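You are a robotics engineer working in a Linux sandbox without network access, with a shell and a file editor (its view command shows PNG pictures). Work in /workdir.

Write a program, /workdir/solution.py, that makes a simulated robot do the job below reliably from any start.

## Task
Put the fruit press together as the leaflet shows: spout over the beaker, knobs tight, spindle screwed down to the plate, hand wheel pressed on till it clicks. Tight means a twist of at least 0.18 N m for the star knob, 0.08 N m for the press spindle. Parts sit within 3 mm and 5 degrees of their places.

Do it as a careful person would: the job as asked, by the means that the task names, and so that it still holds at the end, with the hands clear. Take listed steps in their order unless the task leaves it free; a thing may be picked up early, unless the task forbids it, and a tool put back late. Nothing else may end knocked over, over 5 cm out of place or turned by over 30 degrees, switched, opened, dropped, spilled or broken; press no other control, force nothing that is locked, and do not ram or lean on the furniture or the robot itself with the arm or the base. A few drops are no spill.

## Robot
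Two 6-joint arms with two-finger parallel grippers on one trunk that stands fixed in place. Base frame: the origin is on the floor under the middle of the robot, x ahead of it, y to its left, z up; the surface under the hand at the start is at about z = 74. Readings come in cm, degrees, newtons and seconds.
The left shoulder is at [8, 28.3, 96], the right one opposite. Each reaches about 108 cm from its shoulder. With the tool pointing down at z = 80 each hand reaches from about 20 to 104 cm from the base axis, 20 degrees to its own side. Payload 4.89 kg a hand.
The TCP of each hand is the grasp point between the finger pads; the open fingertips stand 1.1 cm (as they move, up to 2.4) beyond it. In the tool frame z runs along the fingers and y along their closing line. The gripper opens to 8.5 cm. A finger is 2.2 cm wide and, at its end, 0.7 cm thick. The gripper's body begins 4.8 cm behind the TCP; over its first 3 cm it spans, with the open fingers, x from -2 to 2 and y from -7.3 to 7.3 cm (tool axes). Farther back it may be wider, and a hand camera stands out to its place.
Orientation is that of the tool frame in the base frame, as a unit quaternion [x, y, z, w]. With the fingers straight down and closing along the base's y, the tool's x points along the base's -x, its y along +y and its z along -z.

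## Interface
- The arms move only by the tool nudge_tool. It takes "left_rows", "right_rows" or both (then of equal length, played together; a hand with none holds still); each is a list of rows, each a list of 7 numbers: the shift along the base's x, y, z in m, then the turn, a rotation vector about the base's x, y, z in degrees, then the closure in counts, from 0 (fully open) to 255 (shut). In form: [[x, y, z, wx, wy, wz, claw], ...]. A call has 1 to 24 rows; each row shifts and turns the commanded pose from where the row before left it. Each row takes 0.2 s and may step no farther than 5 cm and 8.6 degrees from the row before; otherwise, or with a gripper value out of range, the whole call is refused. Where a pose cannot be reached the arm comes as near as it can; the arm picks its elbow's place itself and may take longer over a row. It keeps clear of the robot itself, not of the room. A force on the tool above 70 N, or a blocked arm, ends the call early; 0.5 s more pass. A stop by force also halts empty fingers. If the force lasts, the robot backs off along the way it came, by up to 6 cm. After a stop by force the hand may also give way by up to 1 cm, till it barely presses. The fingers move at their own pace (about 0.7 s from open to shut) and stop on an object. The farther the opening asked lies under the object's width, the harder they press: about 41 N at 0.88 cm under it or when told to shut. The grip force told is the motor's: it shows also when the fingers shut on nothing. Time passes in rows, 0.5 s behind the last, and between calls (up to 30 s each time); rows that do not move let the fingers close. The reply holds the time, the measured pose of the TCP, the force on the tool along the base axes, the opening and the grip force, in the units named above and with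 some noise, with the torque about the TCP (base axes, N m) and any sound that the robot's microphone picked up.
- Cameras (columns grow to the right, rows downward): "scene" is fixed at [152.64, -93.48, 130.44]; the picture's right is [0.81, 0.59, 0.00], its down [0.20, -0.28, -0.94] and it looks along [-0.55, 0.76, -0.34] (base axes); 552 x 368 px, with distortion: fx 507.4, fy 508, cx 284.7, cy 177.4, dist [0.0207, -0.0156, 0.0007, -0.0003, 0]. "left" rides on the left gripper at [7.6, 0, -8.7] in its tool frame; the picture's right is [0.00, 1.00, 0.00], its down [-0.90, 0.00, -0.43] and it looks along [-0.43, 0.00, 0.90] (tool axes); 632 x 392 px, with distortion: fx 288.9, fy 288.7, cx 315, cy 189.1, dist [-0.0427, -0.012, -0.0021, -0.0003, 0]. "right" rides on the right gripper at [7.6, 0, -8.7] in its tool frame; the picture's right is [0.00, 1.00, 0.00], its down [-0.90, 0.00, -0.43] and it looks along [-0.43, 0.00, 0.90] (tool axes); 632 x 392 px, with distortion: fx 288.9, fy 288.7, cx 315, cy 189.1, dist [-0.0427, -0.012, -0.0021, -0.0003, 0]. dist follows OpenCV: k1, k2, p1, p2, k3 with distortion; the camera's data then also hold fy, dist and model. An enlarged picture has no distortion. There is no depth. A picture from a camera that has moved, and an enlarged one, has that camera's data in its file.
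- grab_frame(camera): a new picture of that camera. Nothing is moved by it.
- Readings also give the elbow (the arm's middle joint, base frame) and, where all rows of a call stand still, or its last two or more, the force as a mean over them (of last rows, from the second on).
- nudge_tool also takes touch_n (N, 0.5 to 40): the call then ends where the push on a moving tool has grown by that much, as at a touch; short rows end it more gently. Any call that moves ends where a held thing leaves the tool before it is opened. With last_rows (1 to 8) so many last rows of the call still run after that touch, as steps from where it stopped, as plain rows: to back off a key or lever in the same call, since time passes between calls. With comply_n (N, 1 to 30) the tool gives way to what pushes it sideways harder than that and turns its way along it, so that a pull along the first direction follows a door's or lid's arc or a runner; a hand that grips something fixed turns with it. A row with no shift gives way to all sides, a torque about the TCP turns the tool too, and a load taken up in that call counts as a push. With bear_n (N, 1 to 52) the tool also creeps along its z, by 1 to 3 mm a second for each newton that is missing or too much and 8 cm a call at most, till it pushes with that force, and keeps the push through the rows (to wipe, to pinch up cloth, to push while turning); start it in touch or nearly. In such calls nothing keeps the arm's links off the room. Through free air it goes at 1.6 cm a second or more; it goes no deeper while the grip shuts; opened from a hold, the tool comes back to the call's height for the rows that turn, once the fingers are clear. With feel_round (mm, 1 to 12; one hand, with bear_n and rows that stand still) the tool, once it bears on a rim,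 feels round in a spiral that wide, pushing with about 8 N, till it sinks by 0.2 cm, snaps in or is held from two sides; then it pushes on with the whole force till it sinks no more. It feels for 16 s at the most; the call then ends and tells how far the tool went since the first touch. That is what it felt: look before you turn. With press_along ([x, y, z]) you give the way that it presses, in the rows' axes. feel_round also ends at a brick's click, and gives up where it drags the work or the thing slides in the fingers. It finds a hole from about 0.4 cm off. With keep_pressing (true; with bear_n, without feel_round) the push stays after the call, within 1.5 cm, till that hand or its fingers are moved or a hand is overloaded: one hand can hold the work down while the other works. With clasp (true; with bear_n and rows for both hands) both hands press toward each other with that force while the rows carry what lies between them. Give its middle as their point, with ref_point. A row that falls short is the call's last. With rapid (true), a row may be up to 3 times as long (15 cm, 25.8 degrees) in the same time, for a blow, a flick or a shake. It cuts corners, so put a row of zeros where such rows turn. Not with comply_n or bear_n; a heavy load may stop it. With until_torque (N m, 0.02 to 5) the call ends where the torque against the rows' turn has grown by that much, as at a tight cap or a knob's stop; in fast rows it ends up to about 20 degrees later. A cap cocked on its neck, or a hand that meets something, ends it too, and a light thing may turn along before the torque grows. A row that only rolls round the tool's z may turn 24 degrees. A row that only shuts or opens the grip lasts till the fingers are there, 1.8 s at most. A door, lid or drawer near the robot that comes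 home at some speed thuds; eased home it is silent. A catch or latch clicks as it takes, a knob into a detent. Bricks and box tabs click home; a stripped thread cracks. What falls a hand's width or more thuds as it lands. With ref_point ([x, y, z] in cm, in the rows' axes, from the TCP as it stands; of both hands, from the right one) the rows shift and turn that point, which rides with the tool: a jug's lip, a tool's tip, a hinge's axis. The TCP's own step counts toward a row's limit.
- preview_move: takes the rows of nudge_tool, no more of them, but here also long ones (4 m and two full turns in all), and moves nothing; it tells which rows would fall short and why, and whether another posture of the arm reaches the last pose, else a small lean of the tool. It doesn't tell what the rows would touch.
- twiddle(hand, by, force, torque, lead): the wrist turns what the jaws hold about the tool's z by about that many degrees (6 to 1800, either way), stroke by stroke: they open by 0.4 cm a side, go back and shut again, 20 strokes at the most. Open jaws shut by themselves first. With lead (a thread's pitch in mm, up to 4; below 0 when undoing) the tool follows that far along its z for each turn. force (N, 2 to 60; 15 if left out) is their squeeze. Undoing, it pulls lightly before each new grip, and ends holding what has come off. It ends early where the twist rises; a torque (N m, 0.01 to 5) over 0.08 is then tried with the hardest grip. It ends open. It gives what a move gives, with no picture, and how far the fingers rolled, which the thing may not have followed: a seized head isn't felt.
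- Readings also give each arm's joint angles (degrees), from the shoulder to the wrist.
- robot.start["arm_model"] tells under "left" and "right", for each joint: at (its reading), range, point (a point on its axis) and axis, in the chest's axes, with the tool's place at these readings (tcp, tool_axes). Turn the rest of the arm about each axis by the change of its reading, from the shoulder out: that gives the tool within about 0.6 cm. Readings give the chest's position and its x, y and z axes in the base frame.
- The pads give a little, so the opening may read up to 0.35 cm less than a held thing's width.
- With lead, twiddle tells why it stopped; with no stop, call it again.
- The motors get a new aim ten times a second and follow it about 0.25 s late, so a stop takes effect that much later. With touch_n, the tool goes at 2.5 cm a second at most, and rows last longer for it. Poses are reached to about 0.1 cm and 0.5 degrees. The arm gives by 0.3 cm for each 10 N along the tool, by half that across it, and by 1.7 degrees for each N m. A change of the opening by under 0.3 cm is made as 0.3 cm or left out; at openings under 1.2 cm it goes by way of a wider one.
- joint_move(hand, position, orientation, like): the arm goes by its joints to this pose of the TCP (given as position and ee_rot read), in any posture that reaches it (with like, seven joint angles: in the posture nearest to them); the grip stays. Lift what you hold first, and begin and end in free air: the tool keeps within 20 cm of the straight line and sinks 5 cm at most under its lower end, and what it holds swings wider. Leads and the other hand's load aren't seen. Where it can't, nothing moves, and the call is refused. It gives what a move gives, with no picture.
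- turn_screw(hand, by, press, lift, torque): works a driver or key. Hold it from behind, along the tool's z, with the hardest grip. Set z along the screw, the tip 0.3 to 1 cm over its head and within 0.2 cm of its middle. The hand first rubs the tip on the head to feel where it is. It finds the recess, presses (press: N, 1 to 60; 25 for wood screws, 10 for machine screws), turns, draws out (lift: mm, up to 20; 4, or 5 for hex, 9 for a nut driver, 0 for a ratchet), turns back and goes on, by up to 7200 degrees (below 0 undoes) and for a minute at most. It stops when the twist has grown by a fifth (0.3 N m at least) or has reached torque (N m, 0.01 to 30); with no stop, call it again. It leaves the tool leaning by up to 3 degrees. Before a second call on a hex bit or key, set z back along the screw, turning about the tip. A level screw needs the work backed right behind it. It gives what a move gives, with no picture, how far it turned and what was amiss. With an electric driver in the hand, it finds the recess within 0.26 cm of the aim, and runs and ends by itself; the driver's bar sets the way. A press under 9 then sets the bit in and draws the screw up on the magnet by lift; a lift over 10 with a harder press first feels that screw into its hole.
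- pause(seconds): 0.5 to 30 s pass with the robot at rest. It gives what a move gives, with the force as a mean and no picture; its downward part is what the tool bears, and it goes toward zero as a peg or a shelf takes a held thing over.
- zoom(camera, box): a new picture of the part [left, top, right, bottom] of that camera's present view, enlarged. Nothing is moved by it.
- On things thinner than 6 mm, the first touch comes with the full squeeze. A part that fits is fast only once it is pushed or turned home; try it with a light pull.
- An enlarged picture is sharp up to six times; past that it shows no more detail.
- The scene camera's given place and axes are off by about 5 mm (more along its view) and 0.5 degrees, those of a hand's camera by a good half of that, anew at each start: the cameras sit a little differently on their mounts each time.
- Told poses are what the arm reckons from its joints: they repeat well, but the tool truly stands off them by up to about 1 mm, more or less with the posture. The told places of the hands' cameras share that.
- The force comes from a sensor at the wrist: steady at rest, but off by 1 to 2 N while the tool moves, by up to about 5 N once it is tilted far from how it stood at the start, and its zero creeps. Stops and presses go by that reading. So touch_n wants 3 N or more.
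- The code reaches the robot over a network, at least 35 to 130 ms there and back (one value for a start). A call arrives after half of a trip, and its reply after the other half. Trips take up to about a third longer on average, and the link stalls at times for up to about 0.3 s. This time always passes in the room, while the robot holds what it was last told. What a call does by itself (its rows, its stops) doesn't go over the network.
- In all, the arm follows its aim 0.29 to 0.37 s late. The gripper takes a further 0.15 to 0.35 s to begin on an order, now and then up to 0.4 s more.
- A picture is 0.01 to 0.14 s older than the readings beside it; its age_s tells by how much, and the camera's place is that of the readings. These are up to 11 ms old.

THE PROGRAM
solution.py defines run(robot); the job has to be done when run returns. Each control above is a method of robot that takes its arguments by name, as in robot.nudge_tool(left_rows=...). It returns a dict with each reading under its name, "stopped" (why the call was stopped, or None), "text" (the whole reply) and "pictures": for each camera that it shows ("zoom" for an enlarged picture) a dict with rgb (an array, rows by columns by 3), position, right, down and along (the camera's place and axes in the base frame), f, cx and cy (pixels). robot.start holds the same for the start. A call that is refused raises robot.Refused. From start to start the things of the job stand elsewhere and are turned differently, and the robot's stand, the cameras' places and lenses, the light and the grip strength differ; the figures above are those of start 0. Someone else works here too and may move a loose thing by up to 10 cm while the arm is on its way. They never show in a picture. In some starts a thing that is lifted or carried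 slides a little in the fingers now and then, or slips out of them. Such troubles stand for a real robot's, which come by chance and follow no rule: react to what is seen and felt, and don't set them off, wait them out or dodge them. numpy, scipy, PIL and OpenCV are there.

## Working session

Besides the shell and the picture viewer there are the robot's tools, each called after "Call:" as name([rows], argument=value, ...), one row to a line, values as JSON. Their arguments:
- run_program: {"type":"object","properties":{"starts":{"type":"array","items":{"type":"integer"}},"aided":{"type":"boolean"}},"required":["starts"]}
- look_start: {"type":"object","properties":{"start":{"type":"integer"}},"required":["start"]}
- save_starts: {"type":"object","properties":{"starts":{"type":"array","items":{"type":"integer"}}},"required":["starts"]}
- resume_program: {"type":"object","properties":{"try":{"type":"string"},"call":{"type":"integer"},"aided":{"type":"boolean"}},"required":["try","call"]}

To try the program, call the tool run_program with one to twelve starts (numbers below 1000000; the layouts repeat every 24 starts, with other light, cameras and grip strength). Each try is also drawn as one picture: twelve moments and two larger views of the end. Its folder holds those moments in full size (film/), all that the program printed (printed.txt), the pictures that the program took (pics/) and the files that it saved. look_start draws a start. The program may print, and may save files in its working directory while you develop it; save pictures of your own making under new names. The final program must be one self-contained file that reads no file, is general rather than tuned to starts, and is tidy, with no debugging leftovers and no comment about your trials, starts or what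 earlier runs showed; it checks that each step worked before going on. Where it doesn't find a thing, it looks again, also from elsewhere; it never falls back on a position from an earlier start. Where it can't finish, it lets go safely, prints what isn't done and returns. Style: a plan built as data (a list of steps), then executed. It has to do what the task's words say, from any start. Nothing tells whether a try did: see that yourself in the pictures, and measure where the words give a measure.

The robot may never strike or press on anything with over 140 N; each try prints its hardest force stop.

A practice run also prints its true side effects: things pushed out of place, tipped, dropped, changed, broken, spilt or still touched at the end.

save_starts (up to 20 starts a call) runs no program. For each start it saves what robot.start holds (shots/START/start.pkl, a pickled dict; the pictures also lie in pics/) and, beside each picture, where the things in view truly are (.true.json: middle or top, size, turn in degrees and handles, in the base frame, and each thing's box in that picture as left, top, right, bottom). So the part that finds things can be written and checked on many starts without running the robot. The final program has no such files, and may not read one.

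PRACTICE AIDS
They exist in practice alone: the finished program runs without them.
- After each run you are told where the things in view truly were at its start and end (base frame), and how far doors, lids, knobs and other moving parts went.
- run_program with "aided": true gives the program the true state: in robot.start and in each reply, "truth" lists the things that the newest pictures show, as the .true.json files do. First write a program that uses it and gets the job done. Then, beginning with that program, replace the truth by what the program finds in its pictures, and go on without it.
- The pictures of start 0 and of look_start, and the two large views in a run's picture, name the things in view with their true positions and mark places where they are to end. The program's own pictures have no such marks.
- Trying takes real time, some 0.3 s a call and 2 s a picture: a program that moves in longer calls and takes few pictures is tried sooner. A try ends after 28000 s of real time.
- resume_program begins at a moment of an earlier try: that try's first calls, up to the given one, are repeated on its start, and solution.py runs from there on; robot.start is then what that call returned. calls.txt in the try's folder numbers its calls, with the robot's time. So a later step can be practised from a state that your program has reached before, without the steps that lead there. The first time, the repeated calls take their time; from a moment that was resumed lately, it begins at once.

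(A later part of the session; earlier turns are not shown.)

View /workdir/tmp/m.png

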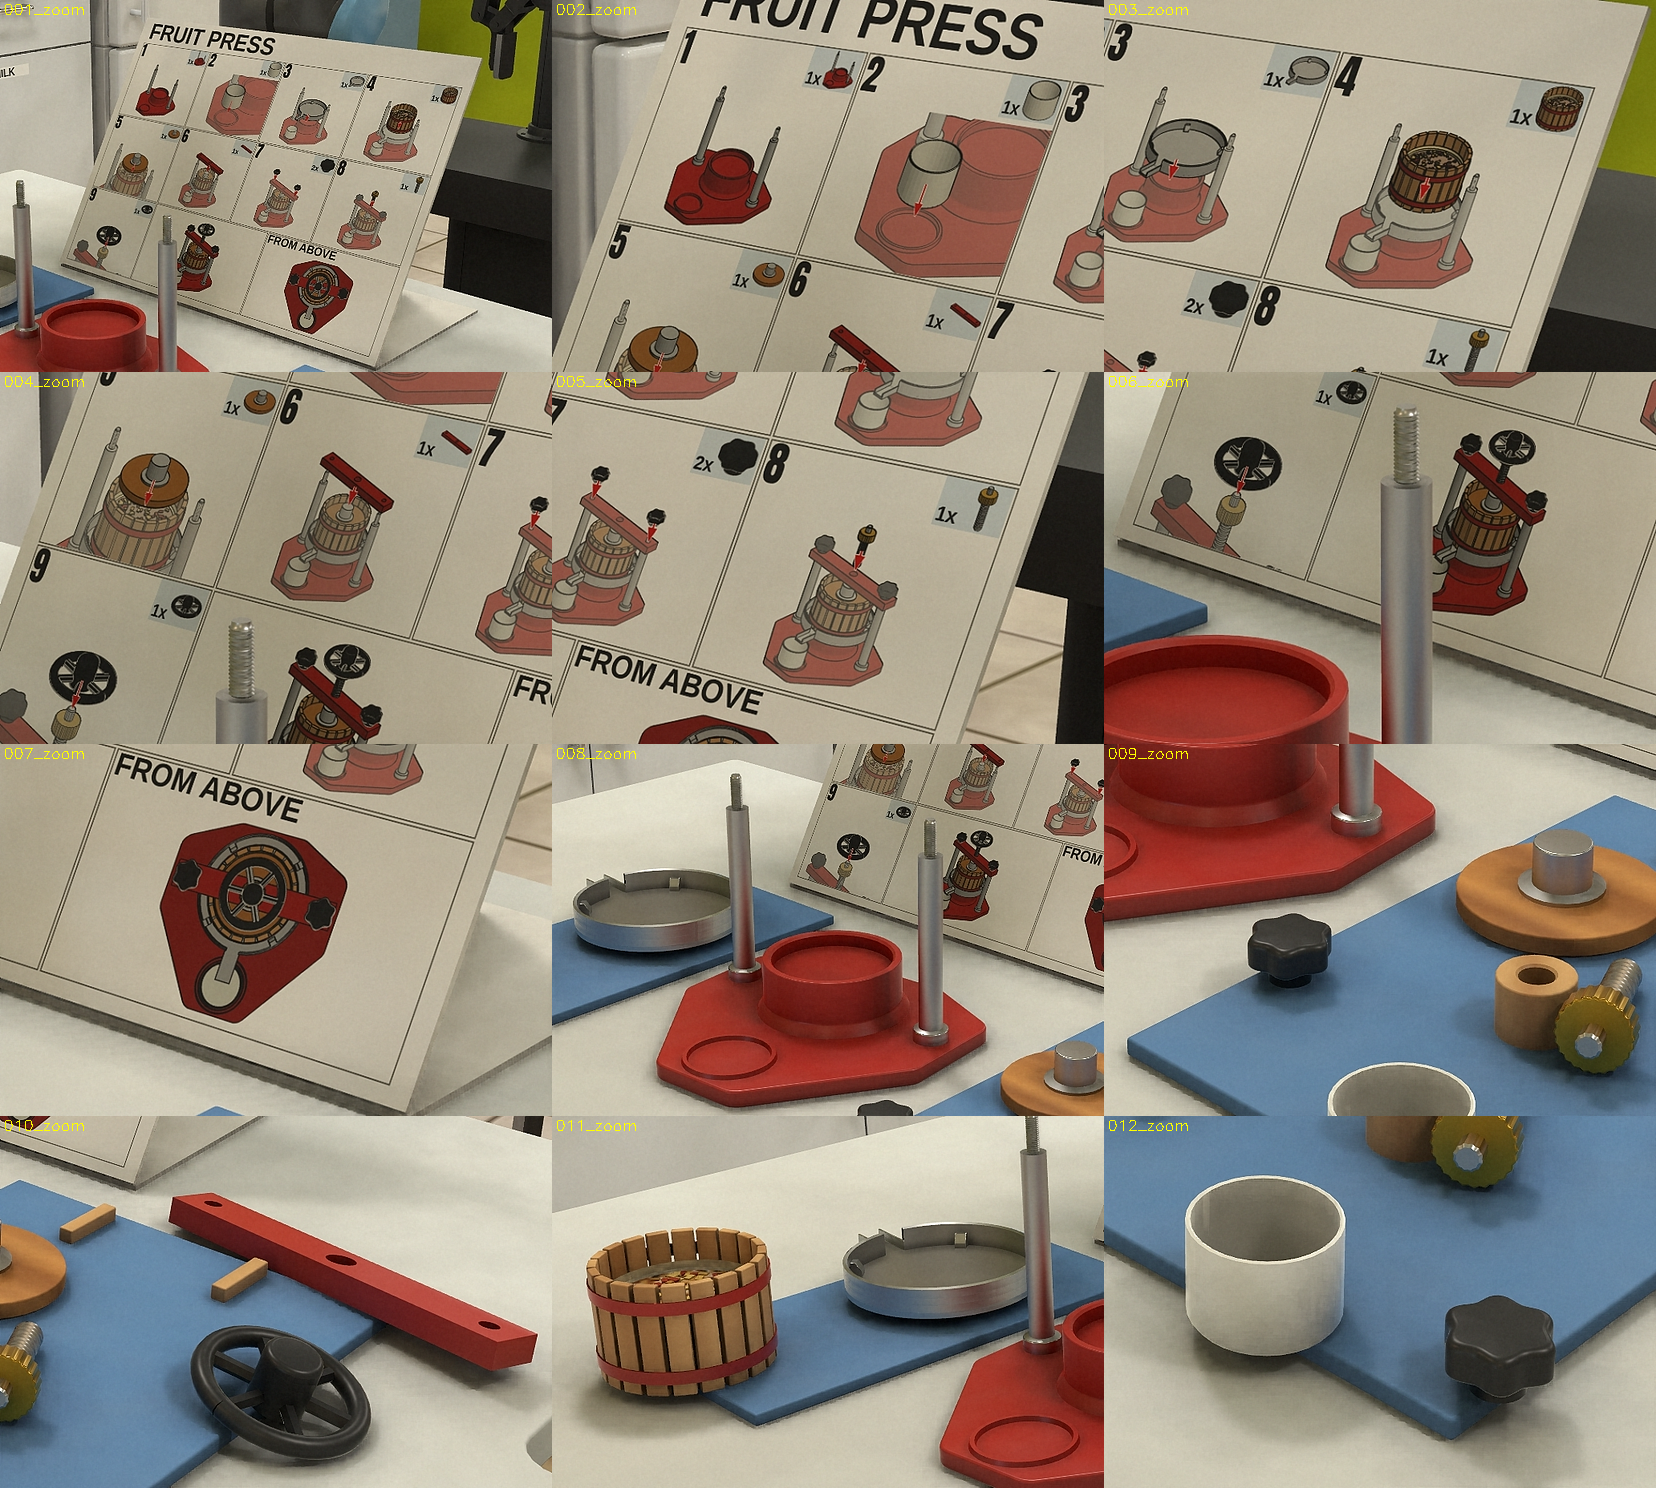

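View /workdir/runs/004_start22/film.png

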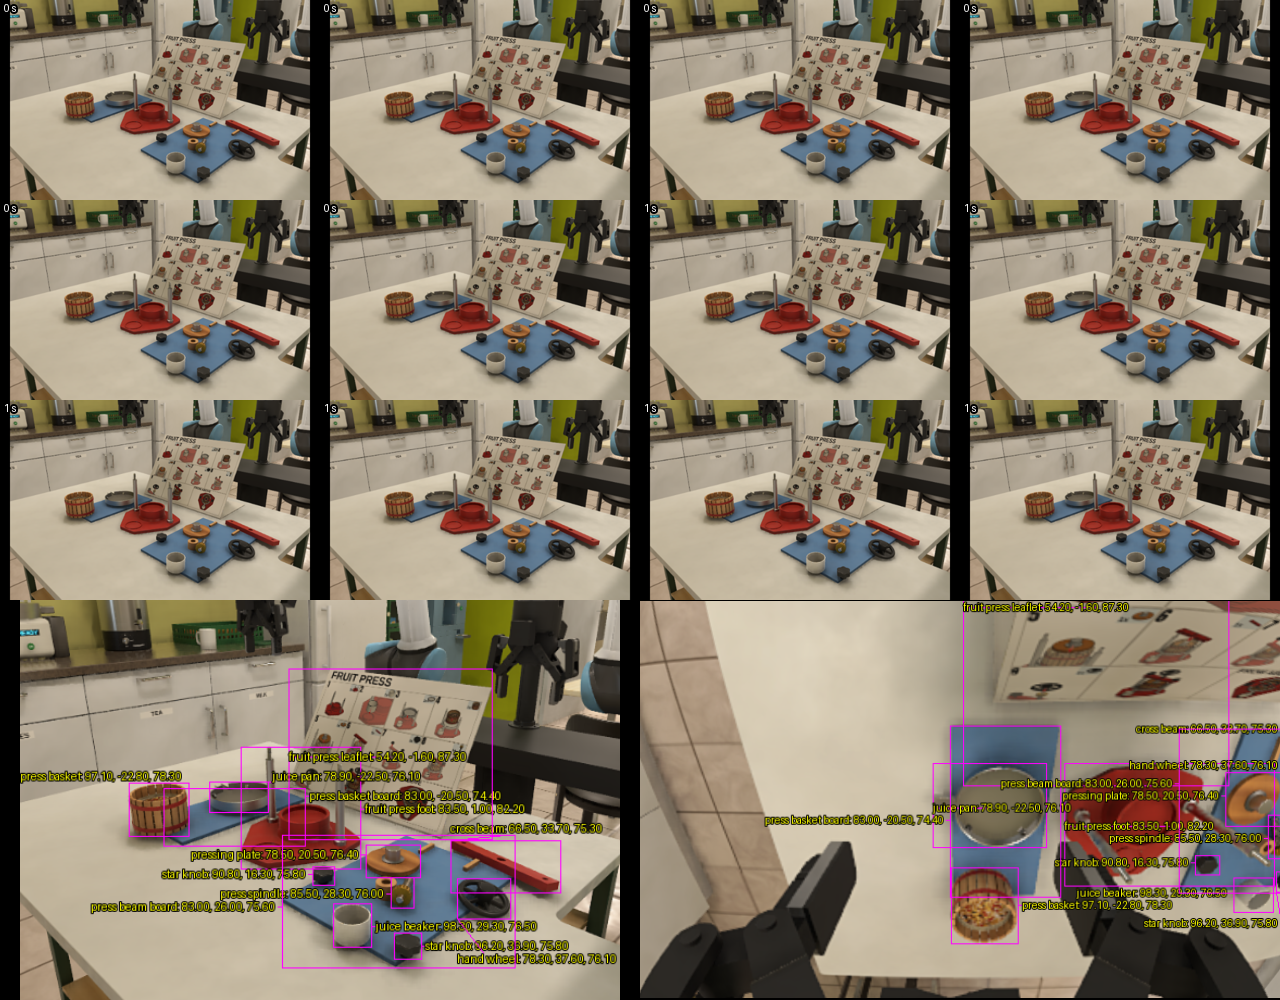

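View /workdir/tmp/ov_left0.png

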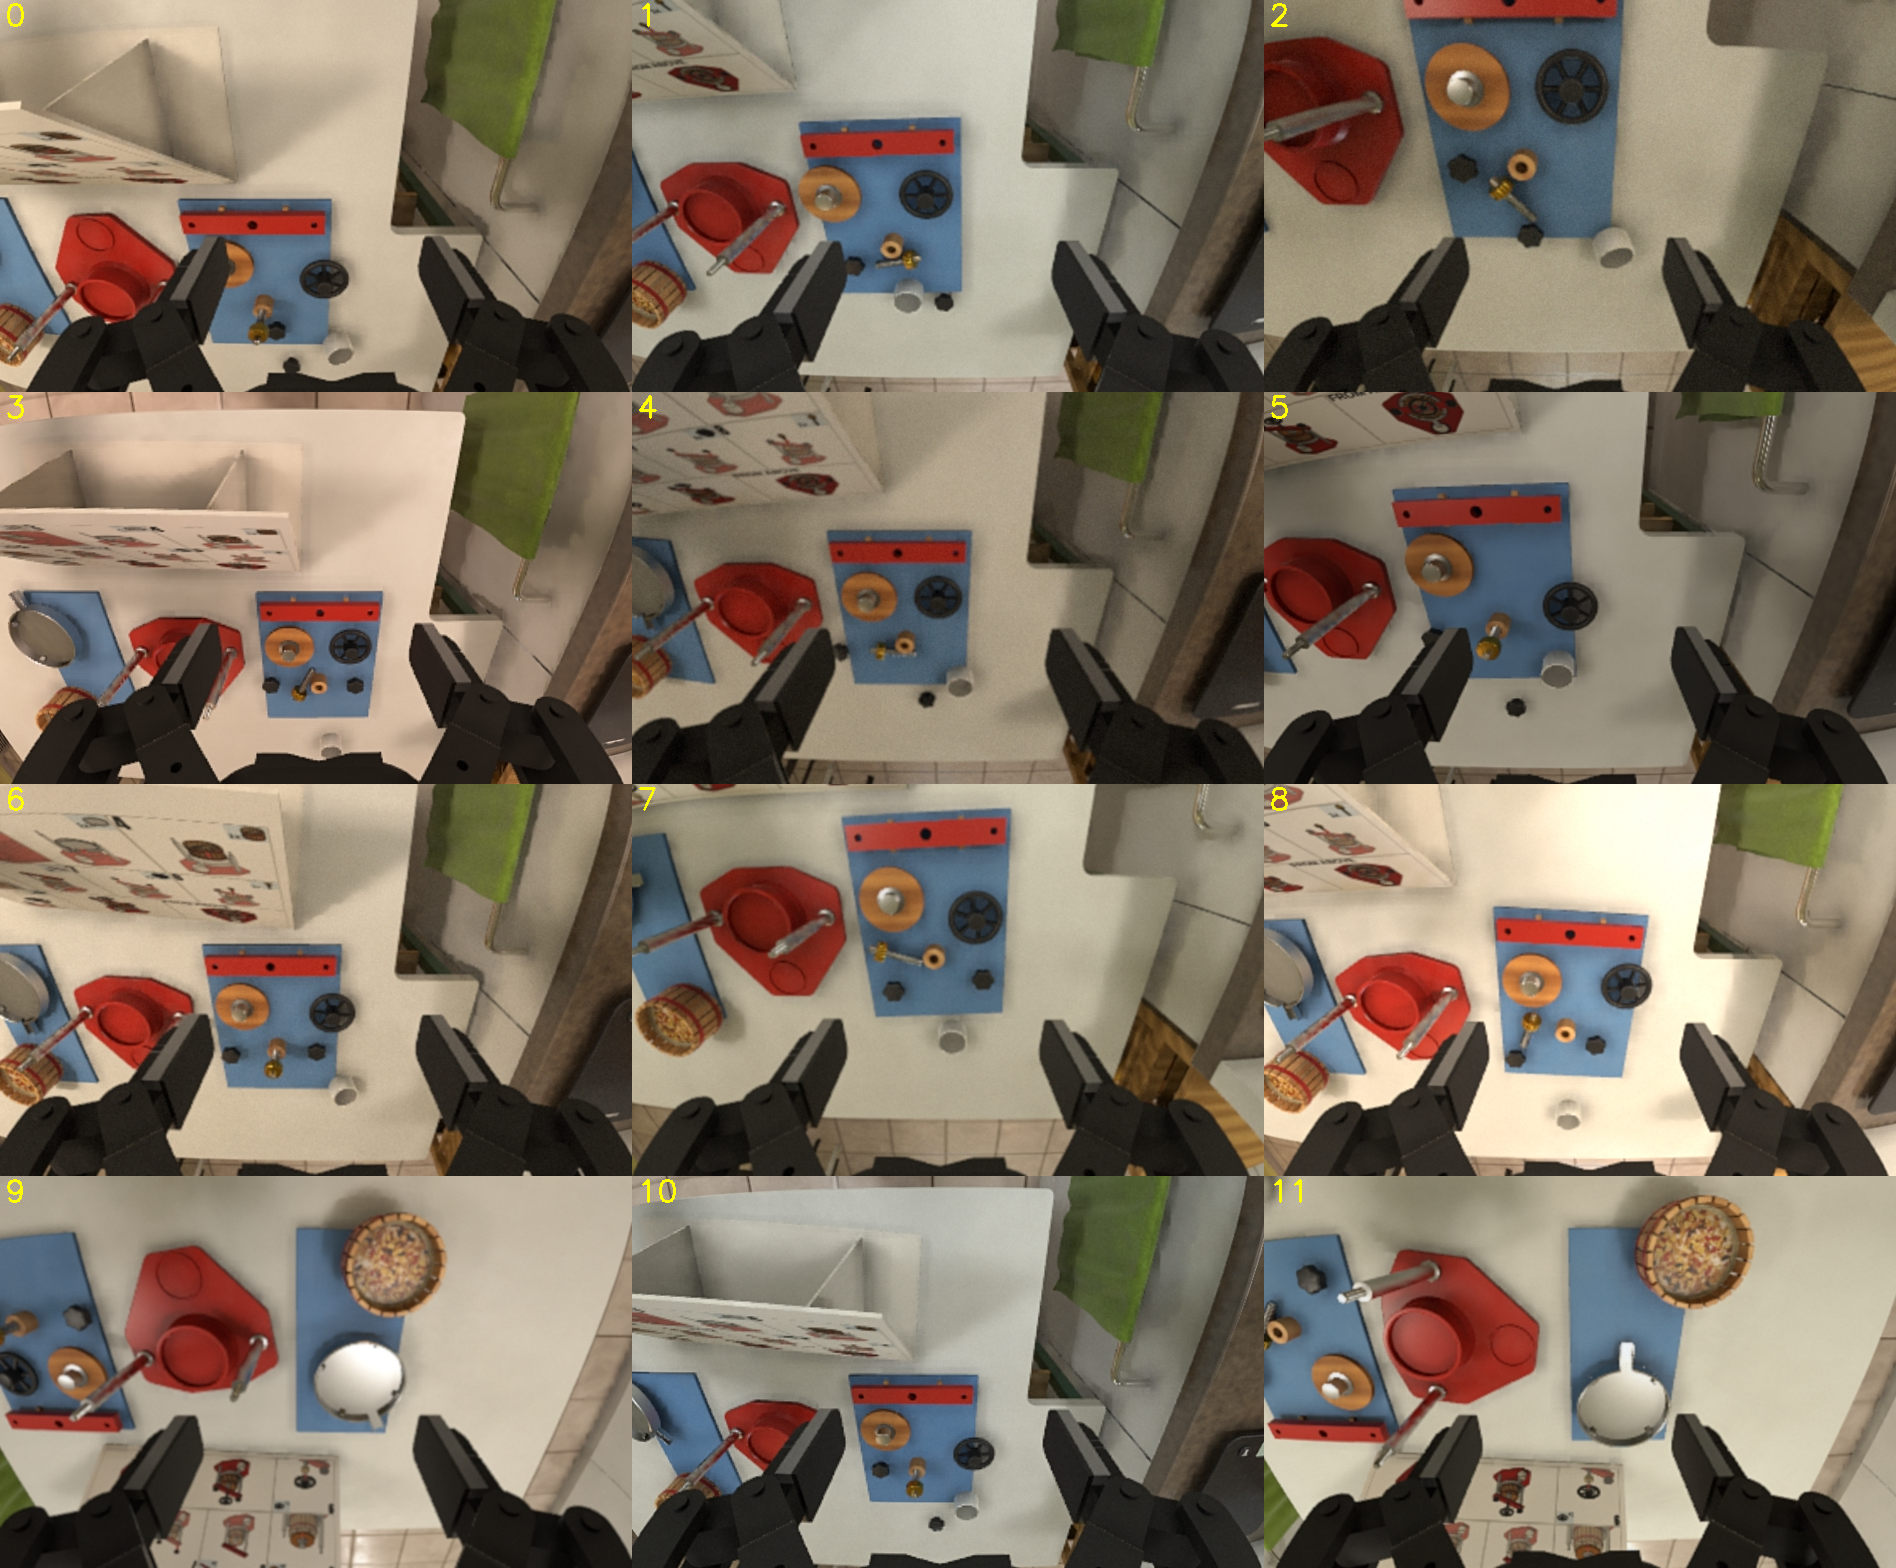

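```bash
cd /workdir; mkdir -p src exp; cat > tmp/kin.py <<'E'
import pickle,numpy as np
from scipy.spatial.transform import Rotation as Ro
np.set_printoptions(precision=3,suppress=True,linewidth=150)
for s in [0,1,5,9,17]:
  d=pickle.load(open(f'shots/{s}/start.pkl','rb'))
  for h in ['left','right']:
    m=d['arm_model'][h]
    P=np.array(m['point']);A=np.array(m['axis']);at=np.array(m['at']);tcp=np.array(m['tcp']);R=np.array(m['tool_axes']).T
    ref=np.array([0,0,0,90,90,90,0])
    for j in range(7):
        if j==2: continue
        r=Ro.from_rotvec(A[j]/np.linalg.norm(A[j])*np.radians(ref[j]-at[j])).as_matrix()
        p=P[j].copy()
        P[j+1:]=(P[j+1:]-p)@r.T+p;A[j+1:]=A[j+1:]@r.T;tcp=r@(tcp-p)+p;R=r@R
    if s==0: print(h,np.hstack([P,A]),tcp,R,sep='\n')
    pic=d['pictures'][h]; Rt=Ro.from_quat(d[h+'_ee_rot']).as_matrix()
    print(s,h,tcp,'cam',Rt.T@(pic['position']-d[h+'_position']),Rt.T@pic['along'],Rt.T@pic['right'],pic['f'],pic['cx'],pic['cy'],pic['dist'])
E
python3 tmp/kin.py
cat > solution.py <<'E'
import numpy as np, time, os, sys
def run(robot):
    print(os.getcwd())
    for i in range(2):
        t=time.time()
        r=robot.nudge_tool(left_rows=[[0.01,0,0.005,0,0,0,0]]*4)
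        print(time.time()-t, type(r), type(r['pictures']), list(r['pictures']), list(r.keys()))
    print(r['text'])
    t=time.time()
    r=robot.grab_frame(camera='left'); print(time.time()-t, list(r.keys()), r['text'])
    t=time.time()
    r=robot.zoom(camera='left',box=[200,150,430,300]); print(time.time()-t, list(r.keys()), r['text'],{k:(v if k!='rgb' else v.shape) for k,v in r['pictures']['zoom'].items()})
    r=robot.zoom(camera='left',box=[200,150,300,300]); print(r['text'],{k:(v if k!='rgb' else v.shape) for k,v in r['pictures']['zoom'].items()})
    r=robot.zoom(camera='left',box=[0,0,632,392]); print(r['text'],{k:(v if k!='rgb' else v.shape) for k,v in r['pictures']['zoom'].items()})
    r=robot.zoom(camera='left',box=[100,200,500,250]); print(r['text'],{k:(v if k!='rgb' else v.shape) for k,v in r['pictures']['zoom'].items()})
    r=robot.preview_move(left_rows=[[0.6,0,0,0,0,0,0]]); print(r)
    for c in [30,60,90,120,150,180,210,230,255,0]:
        t=time.time()
        r=robot.nudge_tool(left_rows=[[0,0,0,0,0,0,c]]); print(c,r['left_finger_gap'],r['left_grip_force'],r['clock'],time.time()-t)
    t=time.time()
    r=robot.pause(seconds=10); print(time.time()-t, r['text'])
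    t=time.time(); a=np.random.rand(1000,1000); [np.sqrt(a) for i in range(100)]; print(time.time()-t)
E
```

```text
left
[[ 6.    42.     0.     0.     0.    -1.   ]
 [ 6.004 28.196  0.    -0.     1.     0.   ]
 [ 6.004 28.196  0.     0.     0.     0.   ]
 [ 5.996 41.305 42.501 -0.     1.    -0.   ]
 [45.199 41.299 42.507  0.    -1.    -0.   ]
 [45.202 28.597 42.507  1.     0.    -0.   ]
 [55.201 28.602 32.501 -0.    -0.     1.   ]]
[55.203 28.602 18.301]
[[-1. -0.  0.]
 [-0.  1.  0.]
 [-0.  0. -1.]]
0 left [55.203 28.602 18.301] cam [ 7.697  0.025 -8.615] [-0.433  0.002  0.901] [ 0.003  1.    -0.001] 288.9 315.0 189.1 [-0.043 -0.012 -0.002 -0.     0.   ]
right
[[  6.    -42.      0.      0.      0.      1.   ]
 [  5.996 -28.203   0.     -0.      1.      0.   ]
 [  5.996 -28.203   0.      0.      0.      0.   ]
 [  5.999 -41.301  42.496  -0.      1.     -0.   ]
 [ 45.2   -41.299  42.501   0.     -1.     -0.   ]
 [ 45.198 -28.601  42.501  -1.     -0.      0.   ]
 [ 55.201 -28.596  32.501  -0.      0.     -1.   ]]
[ 55.199 -28.596  18.291]
[[-1. -0. -0.]
 [-0.  1.  0.]
 [ 0.  0. -1.]]
0 right [ 55.199 -28.596  18.291] cam [ 7.5   0.01 -8.73] [-0.432  0.001  0.902] [0.003 1.    0.001] 288.9 315.0 189.1 [-0.043 -0.012 -0.002 -0.     0.   ]
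1 left [55.206 28.6   18.301] cam [ 7.7   0.04 -8.66] [-0.43  -0.001  0.903] [-0.001  1.     0.   ] 288.9 315.0 189.1 [-0.043 -0.012 -0.002 -0.     0.   ]
1 right [ 55.198 -28.599  18.287] cam [ 7.47  0.03 -8.73] [-0.429 -0.     0.903] [-0.  1. -0.] 288.9 315.0 189.1 [-0.043 -0.012 -0.002 -0.     0.   ]
5 left [55.201 28.596 18.292] cam [ 7.63  0.07 -8.63] [-0.431 -0.001  0.902] [-0.     1.     0.001] 288.9 315.0 189.1 [-0.043 -0.012 -0.002 -0.     0.   ]
5 right [ 55.204 -28.597  18.301] cam [ 7.49 -0.14 -8.71] [-0.431 -0.001  0.903] [-0.001  1.     0.001] 288.9 315.0 189.1 [-0.043 -0.012 -0.002 -0.     0.   ]
9 left [55.194 28.6   18.295] cam [ 7.59 -0.07 -8.63] [-0.43   0.     0.903] [ 0.  1. -0.] 288.9 315.0 189.1 [-0.043 -0.012 -0.002 -0.     0.   ]
9 right [ 55.205 -28.595  18.293] cam [ 7.767  0.043 -8.685] [-0.431  0.002  0.903] [ 0.001  1.    -0.001] 288.9 315.0 189.1 [-0.043 -0.012 -0.002 -0.     0.   ]
17 left [55.203 28.599 18.289] cam [ 7.582 -0.083 -8.665] [-0.43   0.001  0.903] [ 0.     1.    -0.001] 288.9 315.0 189.1 [-0.043 -0.012 -0.002 -0.     0.   ]
17 right [ 55.202 -28.6    18.302] cam [ 7.79   0.022 -8.71 ] [-0.429  0.001  0.903] [ 0.     1.    -0.001] 288.9 315.0 189.1 [-0.043 -0.012 -0.002 -0.     0.   ]
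```

Call:
run_program(starts=[23], aided=true)

```text
start 23: the program ran to its end; ended at 27 s after 19 calls; force stops 0; side effects: none; picture: runs/005_start23/film.png
truly, at the start (base frame, cm): fruit press foot middle [73.0, 1.0, 82.2], turned 90.0 degrees; juice beaker middle [85.1, 37.8, 76.3], turned -59.0 degrees; juice pan middle [64.2, -25.3, 76.1], turned 94.0 degrees; press basket middle [86.3, -26.3, 78.3], turned -68.0 degrees; pressing plate middle [68.4, 18.4, 76.4], turned 92.0 degrees; cross beam middle [58.1, 33.2, 76.0], turned 79.0 degrees; star knob middle [83.7, 19.8, 75.8], turned 50.0 degrees; star knob middle [91.8, 26.3, 75.0], turned 27.0 degrees; press spindle middle [77.0, 26.0, 78.9], turned 90.0 degrees; hand wheel middle [68.5, 31.8, 76.2], turned 90.0 degrees; press basket board middle [72.6, -19.0, 74.4], turned 89.0 degrees; press beam board middle [73.0, 26.0, 75.6], turned 90.0 degrees; kitchen scale tare button middle [59.4, 69.5, 91.9], slid to -0.0 (shut 0.0, open 0.2); fruit press leaflet middle [44.0, 1.0, 87.3], turned 90.0 degrees; kitchen scale middle [68.0, 75.0, 90.9], turned -90.0 degrees; tub of oat flakes middle [39.0, 73.0, 96.0], turned -90.0 degrees
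truly, at the end (base frame, cm): fruit press foot middle [73.0, 1.0, 82.2], turned 90.0 degrees; juice beaker middle [85.1, 37.8, 76.3], turned -59.0 degrees; juice pan middle [64.2, -25.3, 76.1], turned 94.0 degrees; press basket middle [86.3, -26.3, 78.3], turned -68.0 degrees; pressing plate middle [68.4, 18.4, 76.4], turned 92.0 degrees; cross beam middle [58.1, 33.2, 76.0], turned 79.0 degrees; star knob middle [83.7, 19.8, 75.8], turned 50.0 degrees; star knob middle [91.8, 26.3, 75.0], turned 27.0 degrees; press spindle middle [77.0, 26.0, 78.9], turned 90.0 degrees; hand wheel middle [68.5, 31.8, 76.2], turned 90.0 degrees; press basket board middle [72.6, -19.0, 74.4], turned 89.0 degrees; press beam board middle [73.0, 26.0, 75.6], turned 90.0 degrees; fruit press leaflet middle [44.0, 1.0, 87.3], turned 90.0 degrees; kitchen scale tare button middle [59.4, 69.5, 91.9], slid to -0.0 (shut 0.0, open 0.2); kitchen scale middle [68.0, 75.0, 90.9], turned -90.0 degrees
truly, parts that move: kitchen scale tare button slides from 0 (shut) to 2 (open) mm: -0 at the start, -0 to -0 on the way, -0 at the end
1.4], 'yaw': 79.0, 'tilt': 7, 'foot_top_z': [74.0, 78.0]}, {'name': 'star knob', 'centre': [83.7, 19.8, 75.8], 'size': [3.5, 3.5, 2.1], 'yaw': 50.0, 'tilt': 0, 'foot_top_z': [74.8, 76.9]}, {'name': 'star knob', 'centre': [91.8, 26.3, 75.0], 'size': [3.5, 3.5, 2.1], 'yaw': 27.0, 'tilt': 0, 'foot_top_z': [74.0, 76.1]}, {'name': 'press spindle', 'centre': [77.0, 26.0, 78.9], 'size': [3.0, 3.0, 8.1], 'yaw': 90.0, 'tilt': 0, 'foot_top_z': [74.8, 82.9]}, {'name': 'hand wheel', 'centre': [68.5, 31.8, 76.2], 'size': [8.0, 8.0, 2.8], 'yaw': 90.0, 'tilt': 0, 'foot_top_z': [74.8, 77.6]}, {'name': 'press basket board', 'centre': [72.6, -19.0, 74.4], 'size': [15.0, 31.0, 0.8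], 'yaw': 89.0, 'tilt': 0, 'foot_top_z': [74.0, 74.8]}, {'name': 'press beam board', 'centre': [73.0, 26.0, 75.6], 'size': [22.0, 31.0, 3.2], 'yaw': 90.0, 'tilt': 0, 'foot_top_z': [74.0, 77.2]}, {'name': 'fruit press leaflet', 'centre': [44.0, 1.0, 87.3], 'size': [42.0, 19.3, 26.5], 'yaw': 90.0, 'tilt': 0, 'foot_top_z': [74.0, 100.5]}, {'name': 'kitchen scale tare button', 'centre': [59.4, 69.5, 91.9], 'handles': [[59.4, 69.5, 92.1]], 'moves': 'slides', 'axis': [0.0, 0.0, -1.0], 'now': -0.0, 'shut_open': [0.0, 0.2]}, {'name': 'kitchen scale', 'centre': [68.0, 75.0, 90.9], 'size': [17.0, 22.0, 1.8], 'yaw': -90.0, 'tilt': 0, 'foot_top_z': [90.0, 91.8]}], 'pictures': {}}
30 7.53 0.1 4.6 0.9778766632080078
60 6.51 0.0 5.8 0.9386782646179199
90 5.51 0.0 7.1 1.1774928569793701
120 4.51 0.0 8.4 0.955035924911499
150 3.51 0.0 10.0 1.103421926498413
180 2.51 0.2 11.3 0.8825068473815918
210 1.51 0.0 12.5 1.200681209564209
230 0.89 0.0 13.8 0.9731526374816895
255 0.0 36.5 15.1 1.1619949340820312
0 8.48 0.0 16.7 1.3614912033081055
6.972209692001343 clock: 27.3
left_position: [70.86, 37.13, 110.32]
left_ee_rot: [0.0, 1.0, 0.0, 0.001]
left_wrist_force: [-0.1, 0.3, -0.2]
left_mean force: [-0.1, 0.42, -0.19]
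left_ft_torque: [-0.08, 0.0, -0.01]
left_finger_gap: 8.48
left_grip_force: 0.0
left_joint angles: [-7.6, 19.9, 0.0, 72.3, 92.2, 90.0, -7.6]
left_elbow: [20.38, 43.21, 135.99]
right_position: [65.07, -23.57, 103.58]
right_ee_rot: [0.0, 1.0, 0.0, 0.0]
right_wrist_force: [0.0, 0.0, 0.0]
right_mean force: [0.04, 0.09, -0.03]
right_ft_torque: [-0.01, 0.0, 0.0]
right_finger_gap: 8.53
right_grip_force: 0.0
right_joint angles: [4.8, 16.7, 0.0, 86.4, 103.1, 90.0, 4.9]
right_elbow: [18.11, -40.31, 136.71]
chest position: [0.0, -0.0, 96.0]
chest axes: [[1.0, 0.0, 0.0], [0.0, 1.0, 0.0], [0.0, 0.0, 1.0]]
0.6783137321472168
```

```bash
cd /workdir; head -c 6500 runs/005*/printed.txt; ls runs/005*/pics
```

```text
/workdir/runs/005_start23
1.175130844116211 <class 'dict'> <class 'dict'> [] ['stopped', 'text', 'clock', 'left_position', 'left_ee_rot', 'left_wrist_force', 'left_ft_torque', 'left_finger_gap', 'left_grip_force', 'left_joint angles', 'left_elbow', 'right_position', 'right_ee_rot', 'right_wrist_force', 'right_ft_torque', 'right_finger_gap', 'right_grip_force', 'right_joint angles', 'right_elbow', "left joints allow a turn about the tool's z of", 'chest position', 'chest axes', 'truth', 'pictures']
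1.1701531410217285 <class 'dict'> <class 'dict'> [] ['stopped', 'text', 'clock', 'left_position', 'left_ee_rot', 'left_wrist_force', 'left_ft_torque', 'left_finger_gap', 'left_grip_force', 'left_joint angles', 'left_elbow', 'right_position', 'right_ee_rot', 'right_wrist_force', 'right_ft_torque', 'right_finger_gap', 'right_grip_force', 'right_joint angles', 'right_elbow', "left joints allow a turn about the tool's z of", 'chest position', 'chest axes', 'truth', 'pictures']
clock: 2.9
left_position: [70.86, 37.11, 110.32]
left_ee_rot: [0.0, 1.0, 0.0, 0.0]
left_wrist_force: [0.1, 0.4, -0.3]
left_ft_torque: [-0.11, 0.03, -0.02]
left_finger_gap: 8.53
left_grip_force: 0.1
left_joint angles: [-7.6, 19.9, 0.0, 72.2, 92.1, 90.0, -7.6]
left_elbow: [20.38, 43.21, 135.99]
right_position: [65.06, -23.58, 103.58]
right_ee_rot: [0.0, 1.0, 0.0, 0.0]
right_wrist_force: [-0.2, -0.2, 0.0]
right_ft_torque: [0.02, -0.03, 0.01]
right_finger_gap: 8.53
right_grip_force: 0.0
right_joint angles: [4.8, 16.7, 0.0, 86.4, 103.1, 90.0, 4.9]
right_elbow: [18.11, -40.31, 136.71]
left joints allow a turn about the tool's z of: [160.0, -180.0]
chest position: [0.0, -0.0, 96.0]
chest axes: [[1.0, 0.0, 0.0], [0.0, 1.0, 0.0001], [0.0, -0.0001, 1.0]]
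0.7035961151123047 ['stopped', 'text', 'taken', 'truth', 'pictures'] taken
0.4921262264251709 ['stopped', 'text', '2.56 times; it has an f, cx and cy of its own', 'truth', 'pictures'] 2.56 times; it has an f, cx and cy of its own {'position': array([ 63.19,  37.08, 118.95]), 'right': array([ 6.e-04,  1.e+00, -2.e-04]), 'down': array([ 9.025e-01, -5.000e-04,  4.307e-01]), 'along': array([ 4.307e-01, -4.000e-04, -9.025e-01]), 'f': 738.3, 'cx': 315.7, 'cy': 100.4, 'age_s': 0.021, 'rgb': (389, 632, 3)}
2.56 times; it has an f, cx and cy of its own {'position': array([ 63.18,  37.09, 118.95]), 'right': array([ 6.e-04,  1.e+00, -2.e-04]), 'down': array([ 9.024e-01, -4.000e-04,  4.310e-01]), 'along': array([ 4.310e-01, -4.000e-04, -9.024e-01]), 'f': 738.3, 'cx': 484.3, 'cy': 100.4, 'age_s': 0.034, 'rgb': (389, 632, 3)}
0.79 times; it has an f, cx and cy of its own {'position': array([ 63.18,  37.09, 118.96]), 'right': array([ 6.e-04,  1.e+00, -1.e-04]), 'down': array([ 9.023e-01, -4.000e-04,  4.312e-01]), 'along': array([ 4.312e-01, -4.000e-04, -9.023e-01]), 'f': 229.2, 'cx': 311.0, 'cy': 179.8, 'age_s': 0.038, 'rgb': (389, 632, 3)}
1.53 times; it has an f, cx and cy of its own {'position': array([ 63.18,  37.08, 118.96]), 'right': array([ 6.e-04,  1.e+00, -1.e-04]), 'down': array([ 9.022e-01, -4.000e-04,  4.313e-01]), 'along': array([ 4.313e-01, -4.000e-04, -9.022e-01]), 'f': 443.4, 'cx': 340.9, 'cy': 137.6, 'age_s': 0.018, 'rgb': (389, 632, 3)}
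{'stopped': None, 'text': 'left hand would fall short: row 1 (row 1: joint 3 at its end (1 is at the shoulder); short by 41.8 cm and 0.0 degrees; no clear posture reaches the last pose from here)', 'left hand would fall short': 'row 1 (row 1: joint 3 at its end (1 is at the shoulder); short by 41.8 cm and 0.0 degrees; no clear posture reaches the last pose from here)', 'truth': [{'name': 'fruit press foot', 'centre': [73.0, 1.0, 82.2], 'size': [21.0, 20.6, 16.4], 'yaw': 90.0, 'tilt': 0, 'foot_top_z': [74.0, 90.4]}, {'name': 'juice beaker', 'centre': [85.1, 37.8, 76.3], 'size': [5.0, 5.0, 3.4], 'yaw': -59.0, 'tilt': 18, 'foot_top_z': [73.7, 79.0]}, {'name': 'juice pan', 'centre': [64.2, -25.3, 76.1], 'size': [13.2, 16.4, 2.7], 'yaw': 94.0, 'tilt': 0, 'foot_top_z': [74.8, 77.5]}, {'name': 'press basket', 'centre': [86.3, -26.3, 78.3], 'size': [10.8, 10.8, 7.0], 'yaw': -68.0, 'tilt': 0, 'foot_top_z': [74.8, 81.8]}, {'name': 'pressing plate', 'centre': [68.4, 18.4, 76.4], 'size': [9.1, 9.1, 3.2], 'yaw': 92.0, 'tilt': 0, 'foot_top_z': [74.8, 78.0]}, {'name': 'cross beam', 'centre': [58.1, 33.2, 76.0], 'size': [20.0, 3.0, 1.4], 'yaw': 79.0, 'tilt': 7, 'foot_top_z': [74.0, 78.0]}, {'name': 'star knob', 'centre': [83.7, 19.8, 75.8], 'size': [3.5, 3.5, 2.1], 'yaw': 50.0, 'tilt': 0, 'foot_top_z': [74.8, 76.9]}, {'name': 'star knob', 'centre': [91.8, 26.3, 75.0], 'size': [3.5, 3.5, 2.1], 'yaw': 27.0, 'tilt': 0, 'foot_top_z': [74.0, 76.1]}, {'name': 'press spindle', 'centre': [77.0, 26.0, 78.9], 'size': [3.0, 3.0, 8.1], 'yaw': 90.0, 'tilt': 0, 'foot_top_z': [74.8, 82.9]}, {'name': 'hand wheel', 'centre': [68.5, 31.8, 76.2], 'size': [8.0, 8.0, 2.8], 'yaw': 90.0, 'tilt': 0, 'foot_top_z': [74.8, 77.6]}, {'name': 'press basket board', 'centre': [72.6, -19.0, 74.4], 'size': [15.0, 31.0,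 0.8], 'yaw': 89.0, 'tilt': 0, 'foot_top_z': [74.0, 74.8]}, {'name': 'press beam board', 'centre': [73.0, 26.0, 75.6], 'size': [22.0, 31.0, 3.2], 'yaw': 90.0, 'tilt': 0, 'foot_top_z': [74.0, 77.2]}, {'name': 'fruit press leaflet', 'centre': [44.0, 1.0, 87.3], 'size': [42.0, 19.3, 26.5], 'yaw': 90.0, 'tilt': 0, 'foot_top_z': [74.0, 100.5]}, {'name': 'kitchen scale tare button', 'centre': [59.4, 69.5, 91.9], 'handles': [[59.4, 69.5, 92.1]], 'moves': 'slides', 'axis': [0.0, 0.0, -1.0], 'now': -0.0, 'shut_open': [0.0, 0.2]}, {'name': 'kitchen scale', 'centre': [68.0, 75.0, 90.9], 'size': [17.0, 22.0, 1.8], 'yaw': -90.0, 'tilt': 0, 'foot_top_z': [90.0, 91.8]}], 'pictures': {}}
30 7.53 0.1 4.6 0.9778766632080078
60 6.51 0.0 5.8 0.9386782646179199
90 5.51 0.0 7.1 1.1774928569793701
120 4.51 0.0 8.4 0.955035924911499
150 3.51 0.0 10.0 1.103421926498413
180 2.51 0.2 11.3 0.8825068473815918
210 1.51 0.0 12.5 1.200681209564209
230 0.89 0.0 13.8 0.9731526374816895
255 0.0 36.5 15.1 1.1619949340820312
0 8.48 0.0 16.7 1.3614912033081055
6.972209692001343 clock: 27.3
left_position: [70.86, 37.13, 110.32]
left_ee_rot: [0.0, 1.0, 0.0, 0.001]
left_wrist_force: [-0.1, 0.3, -0.2]
left_mean force: [-0.1, 0.42, -0.19]
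left_ft_torque: [-0.08, 0.0, -0.01]
left_finger_gap: 8.48
left_grip_force: 0.0
left_joint angles: [-7.6, 19.9, 0.0, 72.3, 92.2, 90.0, -7.6]
left_elbow: [20.38, 43.21, 135.99]
right_position: [65.07, -23.57, 103.58]
right_ee_rot: [0.0, 1.0, 0.0, 0.0]
right_wrist_force: [0.0, 0.0, 0.0]000_left.json
000_left.png
000_right.json
000_right.png
000_scene.json
000_scene.png
003_left.json
003_left.png
004_zoom.json
004_zoom.png
005_zoom.json
005_zoom.png
006_zoom.json
006_zoom.png
007_zoom.json
007_zoom.png
```

```bash
cd /workdir; cat > exp/base.py <<'E'
import numpy as np, cv2, pickle, time, json, sys
from scipy.spatial.transform import Rotation as Ro
np.set_printoptions(precision=2,suppress=True,linewidth=200)
LOG=open('log.txt','w')
def log(*a): print(*a,file=LOG,flush=True)
def rot(axis,deg):
    a=np.array(axis,float); return Ro.from_rotvec(a/np.linalg.norm(a)*np.radians(deg)).as_matrix()
X,Y,Z=np.eye(3)
DOWN=np.diag([-1.,1,-1])
def pose(p,R=np.eye(3)):
    T=np.eye(4);T[:3,:3]=R;T[:3,3]=p;return T
def tool(p,yaw=0,tilt=0):
    return pose(p,rot(Z,yaw)@rot(Y,-tilt)@DOWN)
SHOTS=[]
class Arm:
    def __init__(s,robot,side):
        s.robot=robot;s.side=side;s.read(robot.start if side+'_position' in robot.start else robot.pause(seconds=0.5));s.claw=255 if s.grip>5 else max(0,(8.5-s.gap)*30)
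    def read(s,r):
        h=s.side;s.r=r
        s.T=pose(r[h+'_position'],Ro.from_quat(r[h+'_ee_rot']).as_matrix());s.gap=r[h+'_finger_gap'];s.F=np.array(r[h+'_wrist_force']);s.M=np.array(r[h+'_ft_torque']);s.grip=r[h+'_grip_force'];s.q=r[h+'_joint angles']
        return r
    def say(s,tag=''):
        r=s.r
        ex=[l for l in r['text'].split('\n') if not any(l.startswith(w) for w in ['left_','right_','chest','clock','left joints','right joints'])]
        log(tag,'t',r['clock'],s.T[:3,3],'gap',s.gap,'grip',s.grip,'F',s.F,'M',s.M,'q7',s.q[6],r['stopped'],ex)
    def rows(s,rows,**k):
        for i in range(0,len(rows),24):
            r=s.read(s.robot.nudge_tool(**{s.side+'_rows':[[float(v) for v in w] for w in rows[i:i+24]]},**k))
            if r['stopped']: break
        return r
    def go(s,*Ts,step=3.5,turn=8,still=0,**k):
        rows=[];A=s.T
        for B in Ts:
            d=B[:3,3]-A[:3,3];w=Ro.from_matrix(B[:3,:3]@A[:3,:3].T).as_rotvec(degrees=True)
            n=max(1,int(np.ceil(max(np.linalg.norm(d)/step,np.linalg.norm(w)/turn))))
            rows+=[[*(d/n/100),*(w/n),s.claw]]*n;A=B
        rows+=[[0]*6+[s.claw]]*still
        return s.rows(rows,**k)
    def by(s,d,**k):
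        return s.go(pose(d)@s.T,**k)
    def open(s,gap):
        s.claw=float(np.clip((8.5-gap)*30,0,255));return s.rows([[0]*6+[s.claw]])
    def snap(s,tag,at=None,rad=None,cam=None):
        cam=cam or s.side
        if at is None:
            r=s.robot.grab_frame(camera=cam);p=r['pictures'][cam]
        else:
            if cam=='scene':
                c=s.robot.start['pictures'].get('scene') or s.robot.grab_frame(camera='scene')['pictures']['scene'];s.robot.start['pictures']['scene']=c
                q=np.array([c['right'],c['down'],c['along']])@(np.array(at)-c['position']);f,cx,cy,W,H=c['f'],c['cx'],c['cy'],552,368
            else:
                C=s.T@CAM;q=C[:3,:3].T@(np.array(at)-C[:3,3]);f,cx,cy,W,H=288.9,315,189.1,632,392
            u=cx+f*q[0]/q[2];v=cy+f*q[1]/q[2];e=f*rad/q[2]
            r=s.robot.zoom(camera=cam,box=[int(max(0,u-e)),int(max(0,v-e)),int(min(W,u+e)),int(min(H,v+e))]);p=r['pictures']['zoom']
        SHOTS.append(dict(tag=tag,cam=cam,pic=p,T=s.T.copy(),q=s.q,gap=s.gap,truth=r.get('truth')))
        cv2.imwrite(f's{len(SHOTS)-1:02d}_{tag}.png',p['rgb'][...,::-1])
        pickle.dump(SHOTS,open('shots.pkl','wb'))
        return r
CAM=pose([7.6,0,-8.7],np.array([[0,1,0],[-0.9024,0,-0.4309],[-0.4309,0,0.9024]]).T)
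def things(r,name): return [t for t in r['truth'] if t['name']==name]
def view(at,dist,yaw,tilt=0):
    R=tool([0,0,0],yaw,tilt);C=R@CAM
    return pose(np.array(at)-dist*C[:3,2]-C[:3,3])@R
E
cat exp/base.py - > solution.py <<'E'
def run(robot):
    L=Arm(robot,'left');R=Arm(robot,'right')
    t0=robot.start
    c=lambda n,i=0:np.array(things(t0,n)[i]['centre'])
    L.go(tool([75,30,106]));L.say('a')
    for d in [0.02,0.02,0.02,0.05,0.05,0.1,0.1,0,0,-0.02,-0.05,-0.1,-0.1]:
        L.rows([[d/100,d/100,d/100,0,0,0,0]]);L.say(str(d))
    for i in range(3):
        L.go(tool([76,31,106]));L.say('it')
    for n,rad in [('pressing plate',5),('hand wheel',4.5),('press spindle',5),('star knob',2.5),('juice beaker',3.5),('cross beam',7)]:
        for yaw,tilt in [(0,-25),(-60,15)] if n!='cross beam' else [(0,-25),(0,0)]:
            T=view(c(n),26,yaw,tilt);L.go(pose([0,0,4])@T,T);L.say(n)
            L.snap(n.split()[-1],c(n),rad)
    L.go(tool([70,30,108]))
    for n,rad in [('juice pan',8),('press basket',6.5),('fruit press foot',12)]:
        for yaw,tilt in [(0,-25),(70,15)]:
            T=view(c(n),28,yaw,tilt);R.go(pose([0,0,4])@T,T);R.say(n)
            R.snap(n.split()[-1],c(n),rad)
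    R.go(tool([80,-40,100]));R.go(tool([80,-45,85]))
    for g in [8.5,3,0.6]:
        R.open(g);R.snap('fing',R.T[:3,3],4)
    for yaw in [-26,64]:
        R.go(tool([80,-45,95],yaw))
        for g in [8.5,3]:
            R.open(g);R.snap('grip',R.T[:3,3]+[0,0,7],10,'scene')
    R.snap('arm',R.T[:3,3]+[-5,0,15],20,'scene')
E
```

```text
(no output)
```

Call:
run_program(starts=[23], aided=true)

```text
start 23: the program ran to its end; ended at 89 s after 73 calls; force stops 0; side effects: none; picture: runs/006_start23/film.png
truly, at the start (base frame, cm): fruit press foot middle [73.0, 1.0, 82.2], turned 90.0 degrees; juice beaker middle [85.1, 37.8, 76.3], turned -59.0 degrees; juice pan middle [64.2, -25.3, 76.1], turned 94.0 degrees; press basket middle [86.3, -26.3, 78.3], turned -68.0 degrees; pressing plate middle [68.4, 18.4, 76.4], turned 92.0 degrees; cross beam middle [58.1, 33.2, 76.0], turned 79.0 degrees; star knob middle [83.7, 19.8, 75.8], turned 50.0 degrees; star knob middle [91.8, 26.3, 75.0], turned 27.0 degrees; press spindle middle [77.0, 26.0, 78.9], turned 90.0 degrees; hand wheel middle [68.5, 31.8, 76.2], turned 90.0 degrees; press basket board middle [72.6, -19.0, 74.4], turned 89.0 degrees; press beam board middle [73.0, 26.0, 75.6], turned 90.0 degrees; kitchen scale tare button middle [59.4, 69.5, 91.9], slid to -0.0 (shut 0.0, open 0.2); fruit press leaflet middle [44.0, 1.0, 87.3], turned 90.0 degrees; kitchen scale middle [68.0, 75.0, 90.9], turned -90.0 degrees; tub of oat flakes middle [39.0, 73.0, 96.0], turned -90.0 degrees
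truly, at the end (base frame, cm): fruit press foot middle [73.0, 1.0, 82.2], turned 90.0 degrees; juice beaker middle [85.1, 37.8, 76.3], turned -59.0 degrees; juice pan middle [64.2, -25.3, 76.1], turned 94.0 degrees; press basket middle [86.3, -26.3, 78.3], turned -68.0 degrees; pressing plate middle [68.4, 18.4, 76.4], turned 92.0 degrees; cross beam middle [58.1, 33.2, 76.0], turned 79.0 degrees; star knob middle [83.7, 19.8, 75.8], turned 50.0 degrees; star knob middle [91.8, 26.3, 75.0], turned 27.0 degrees; press spindle middle [77.0, 26.0, 78.9], turned 90.0 degrees; hand wheel middle [68.5, 31.8, 76.2], turned 90.0 degrees; press beam board middle [73.0, 26.0, 75.6], turned 90.0 degrees; press basket board middle [72.6, -19.0, 74.4], turned 89.0 degrees; kitchen scale tare button middle [59.4, 69.5, 91.9], slid to -0.0 (shut 0.0, open 0.2)
truly, parts that move: kitchen scale tare button slides from 0 (shut) to 2 (open) mm: -0 at the start, -0 to -0 on the way, -0 at the end
```

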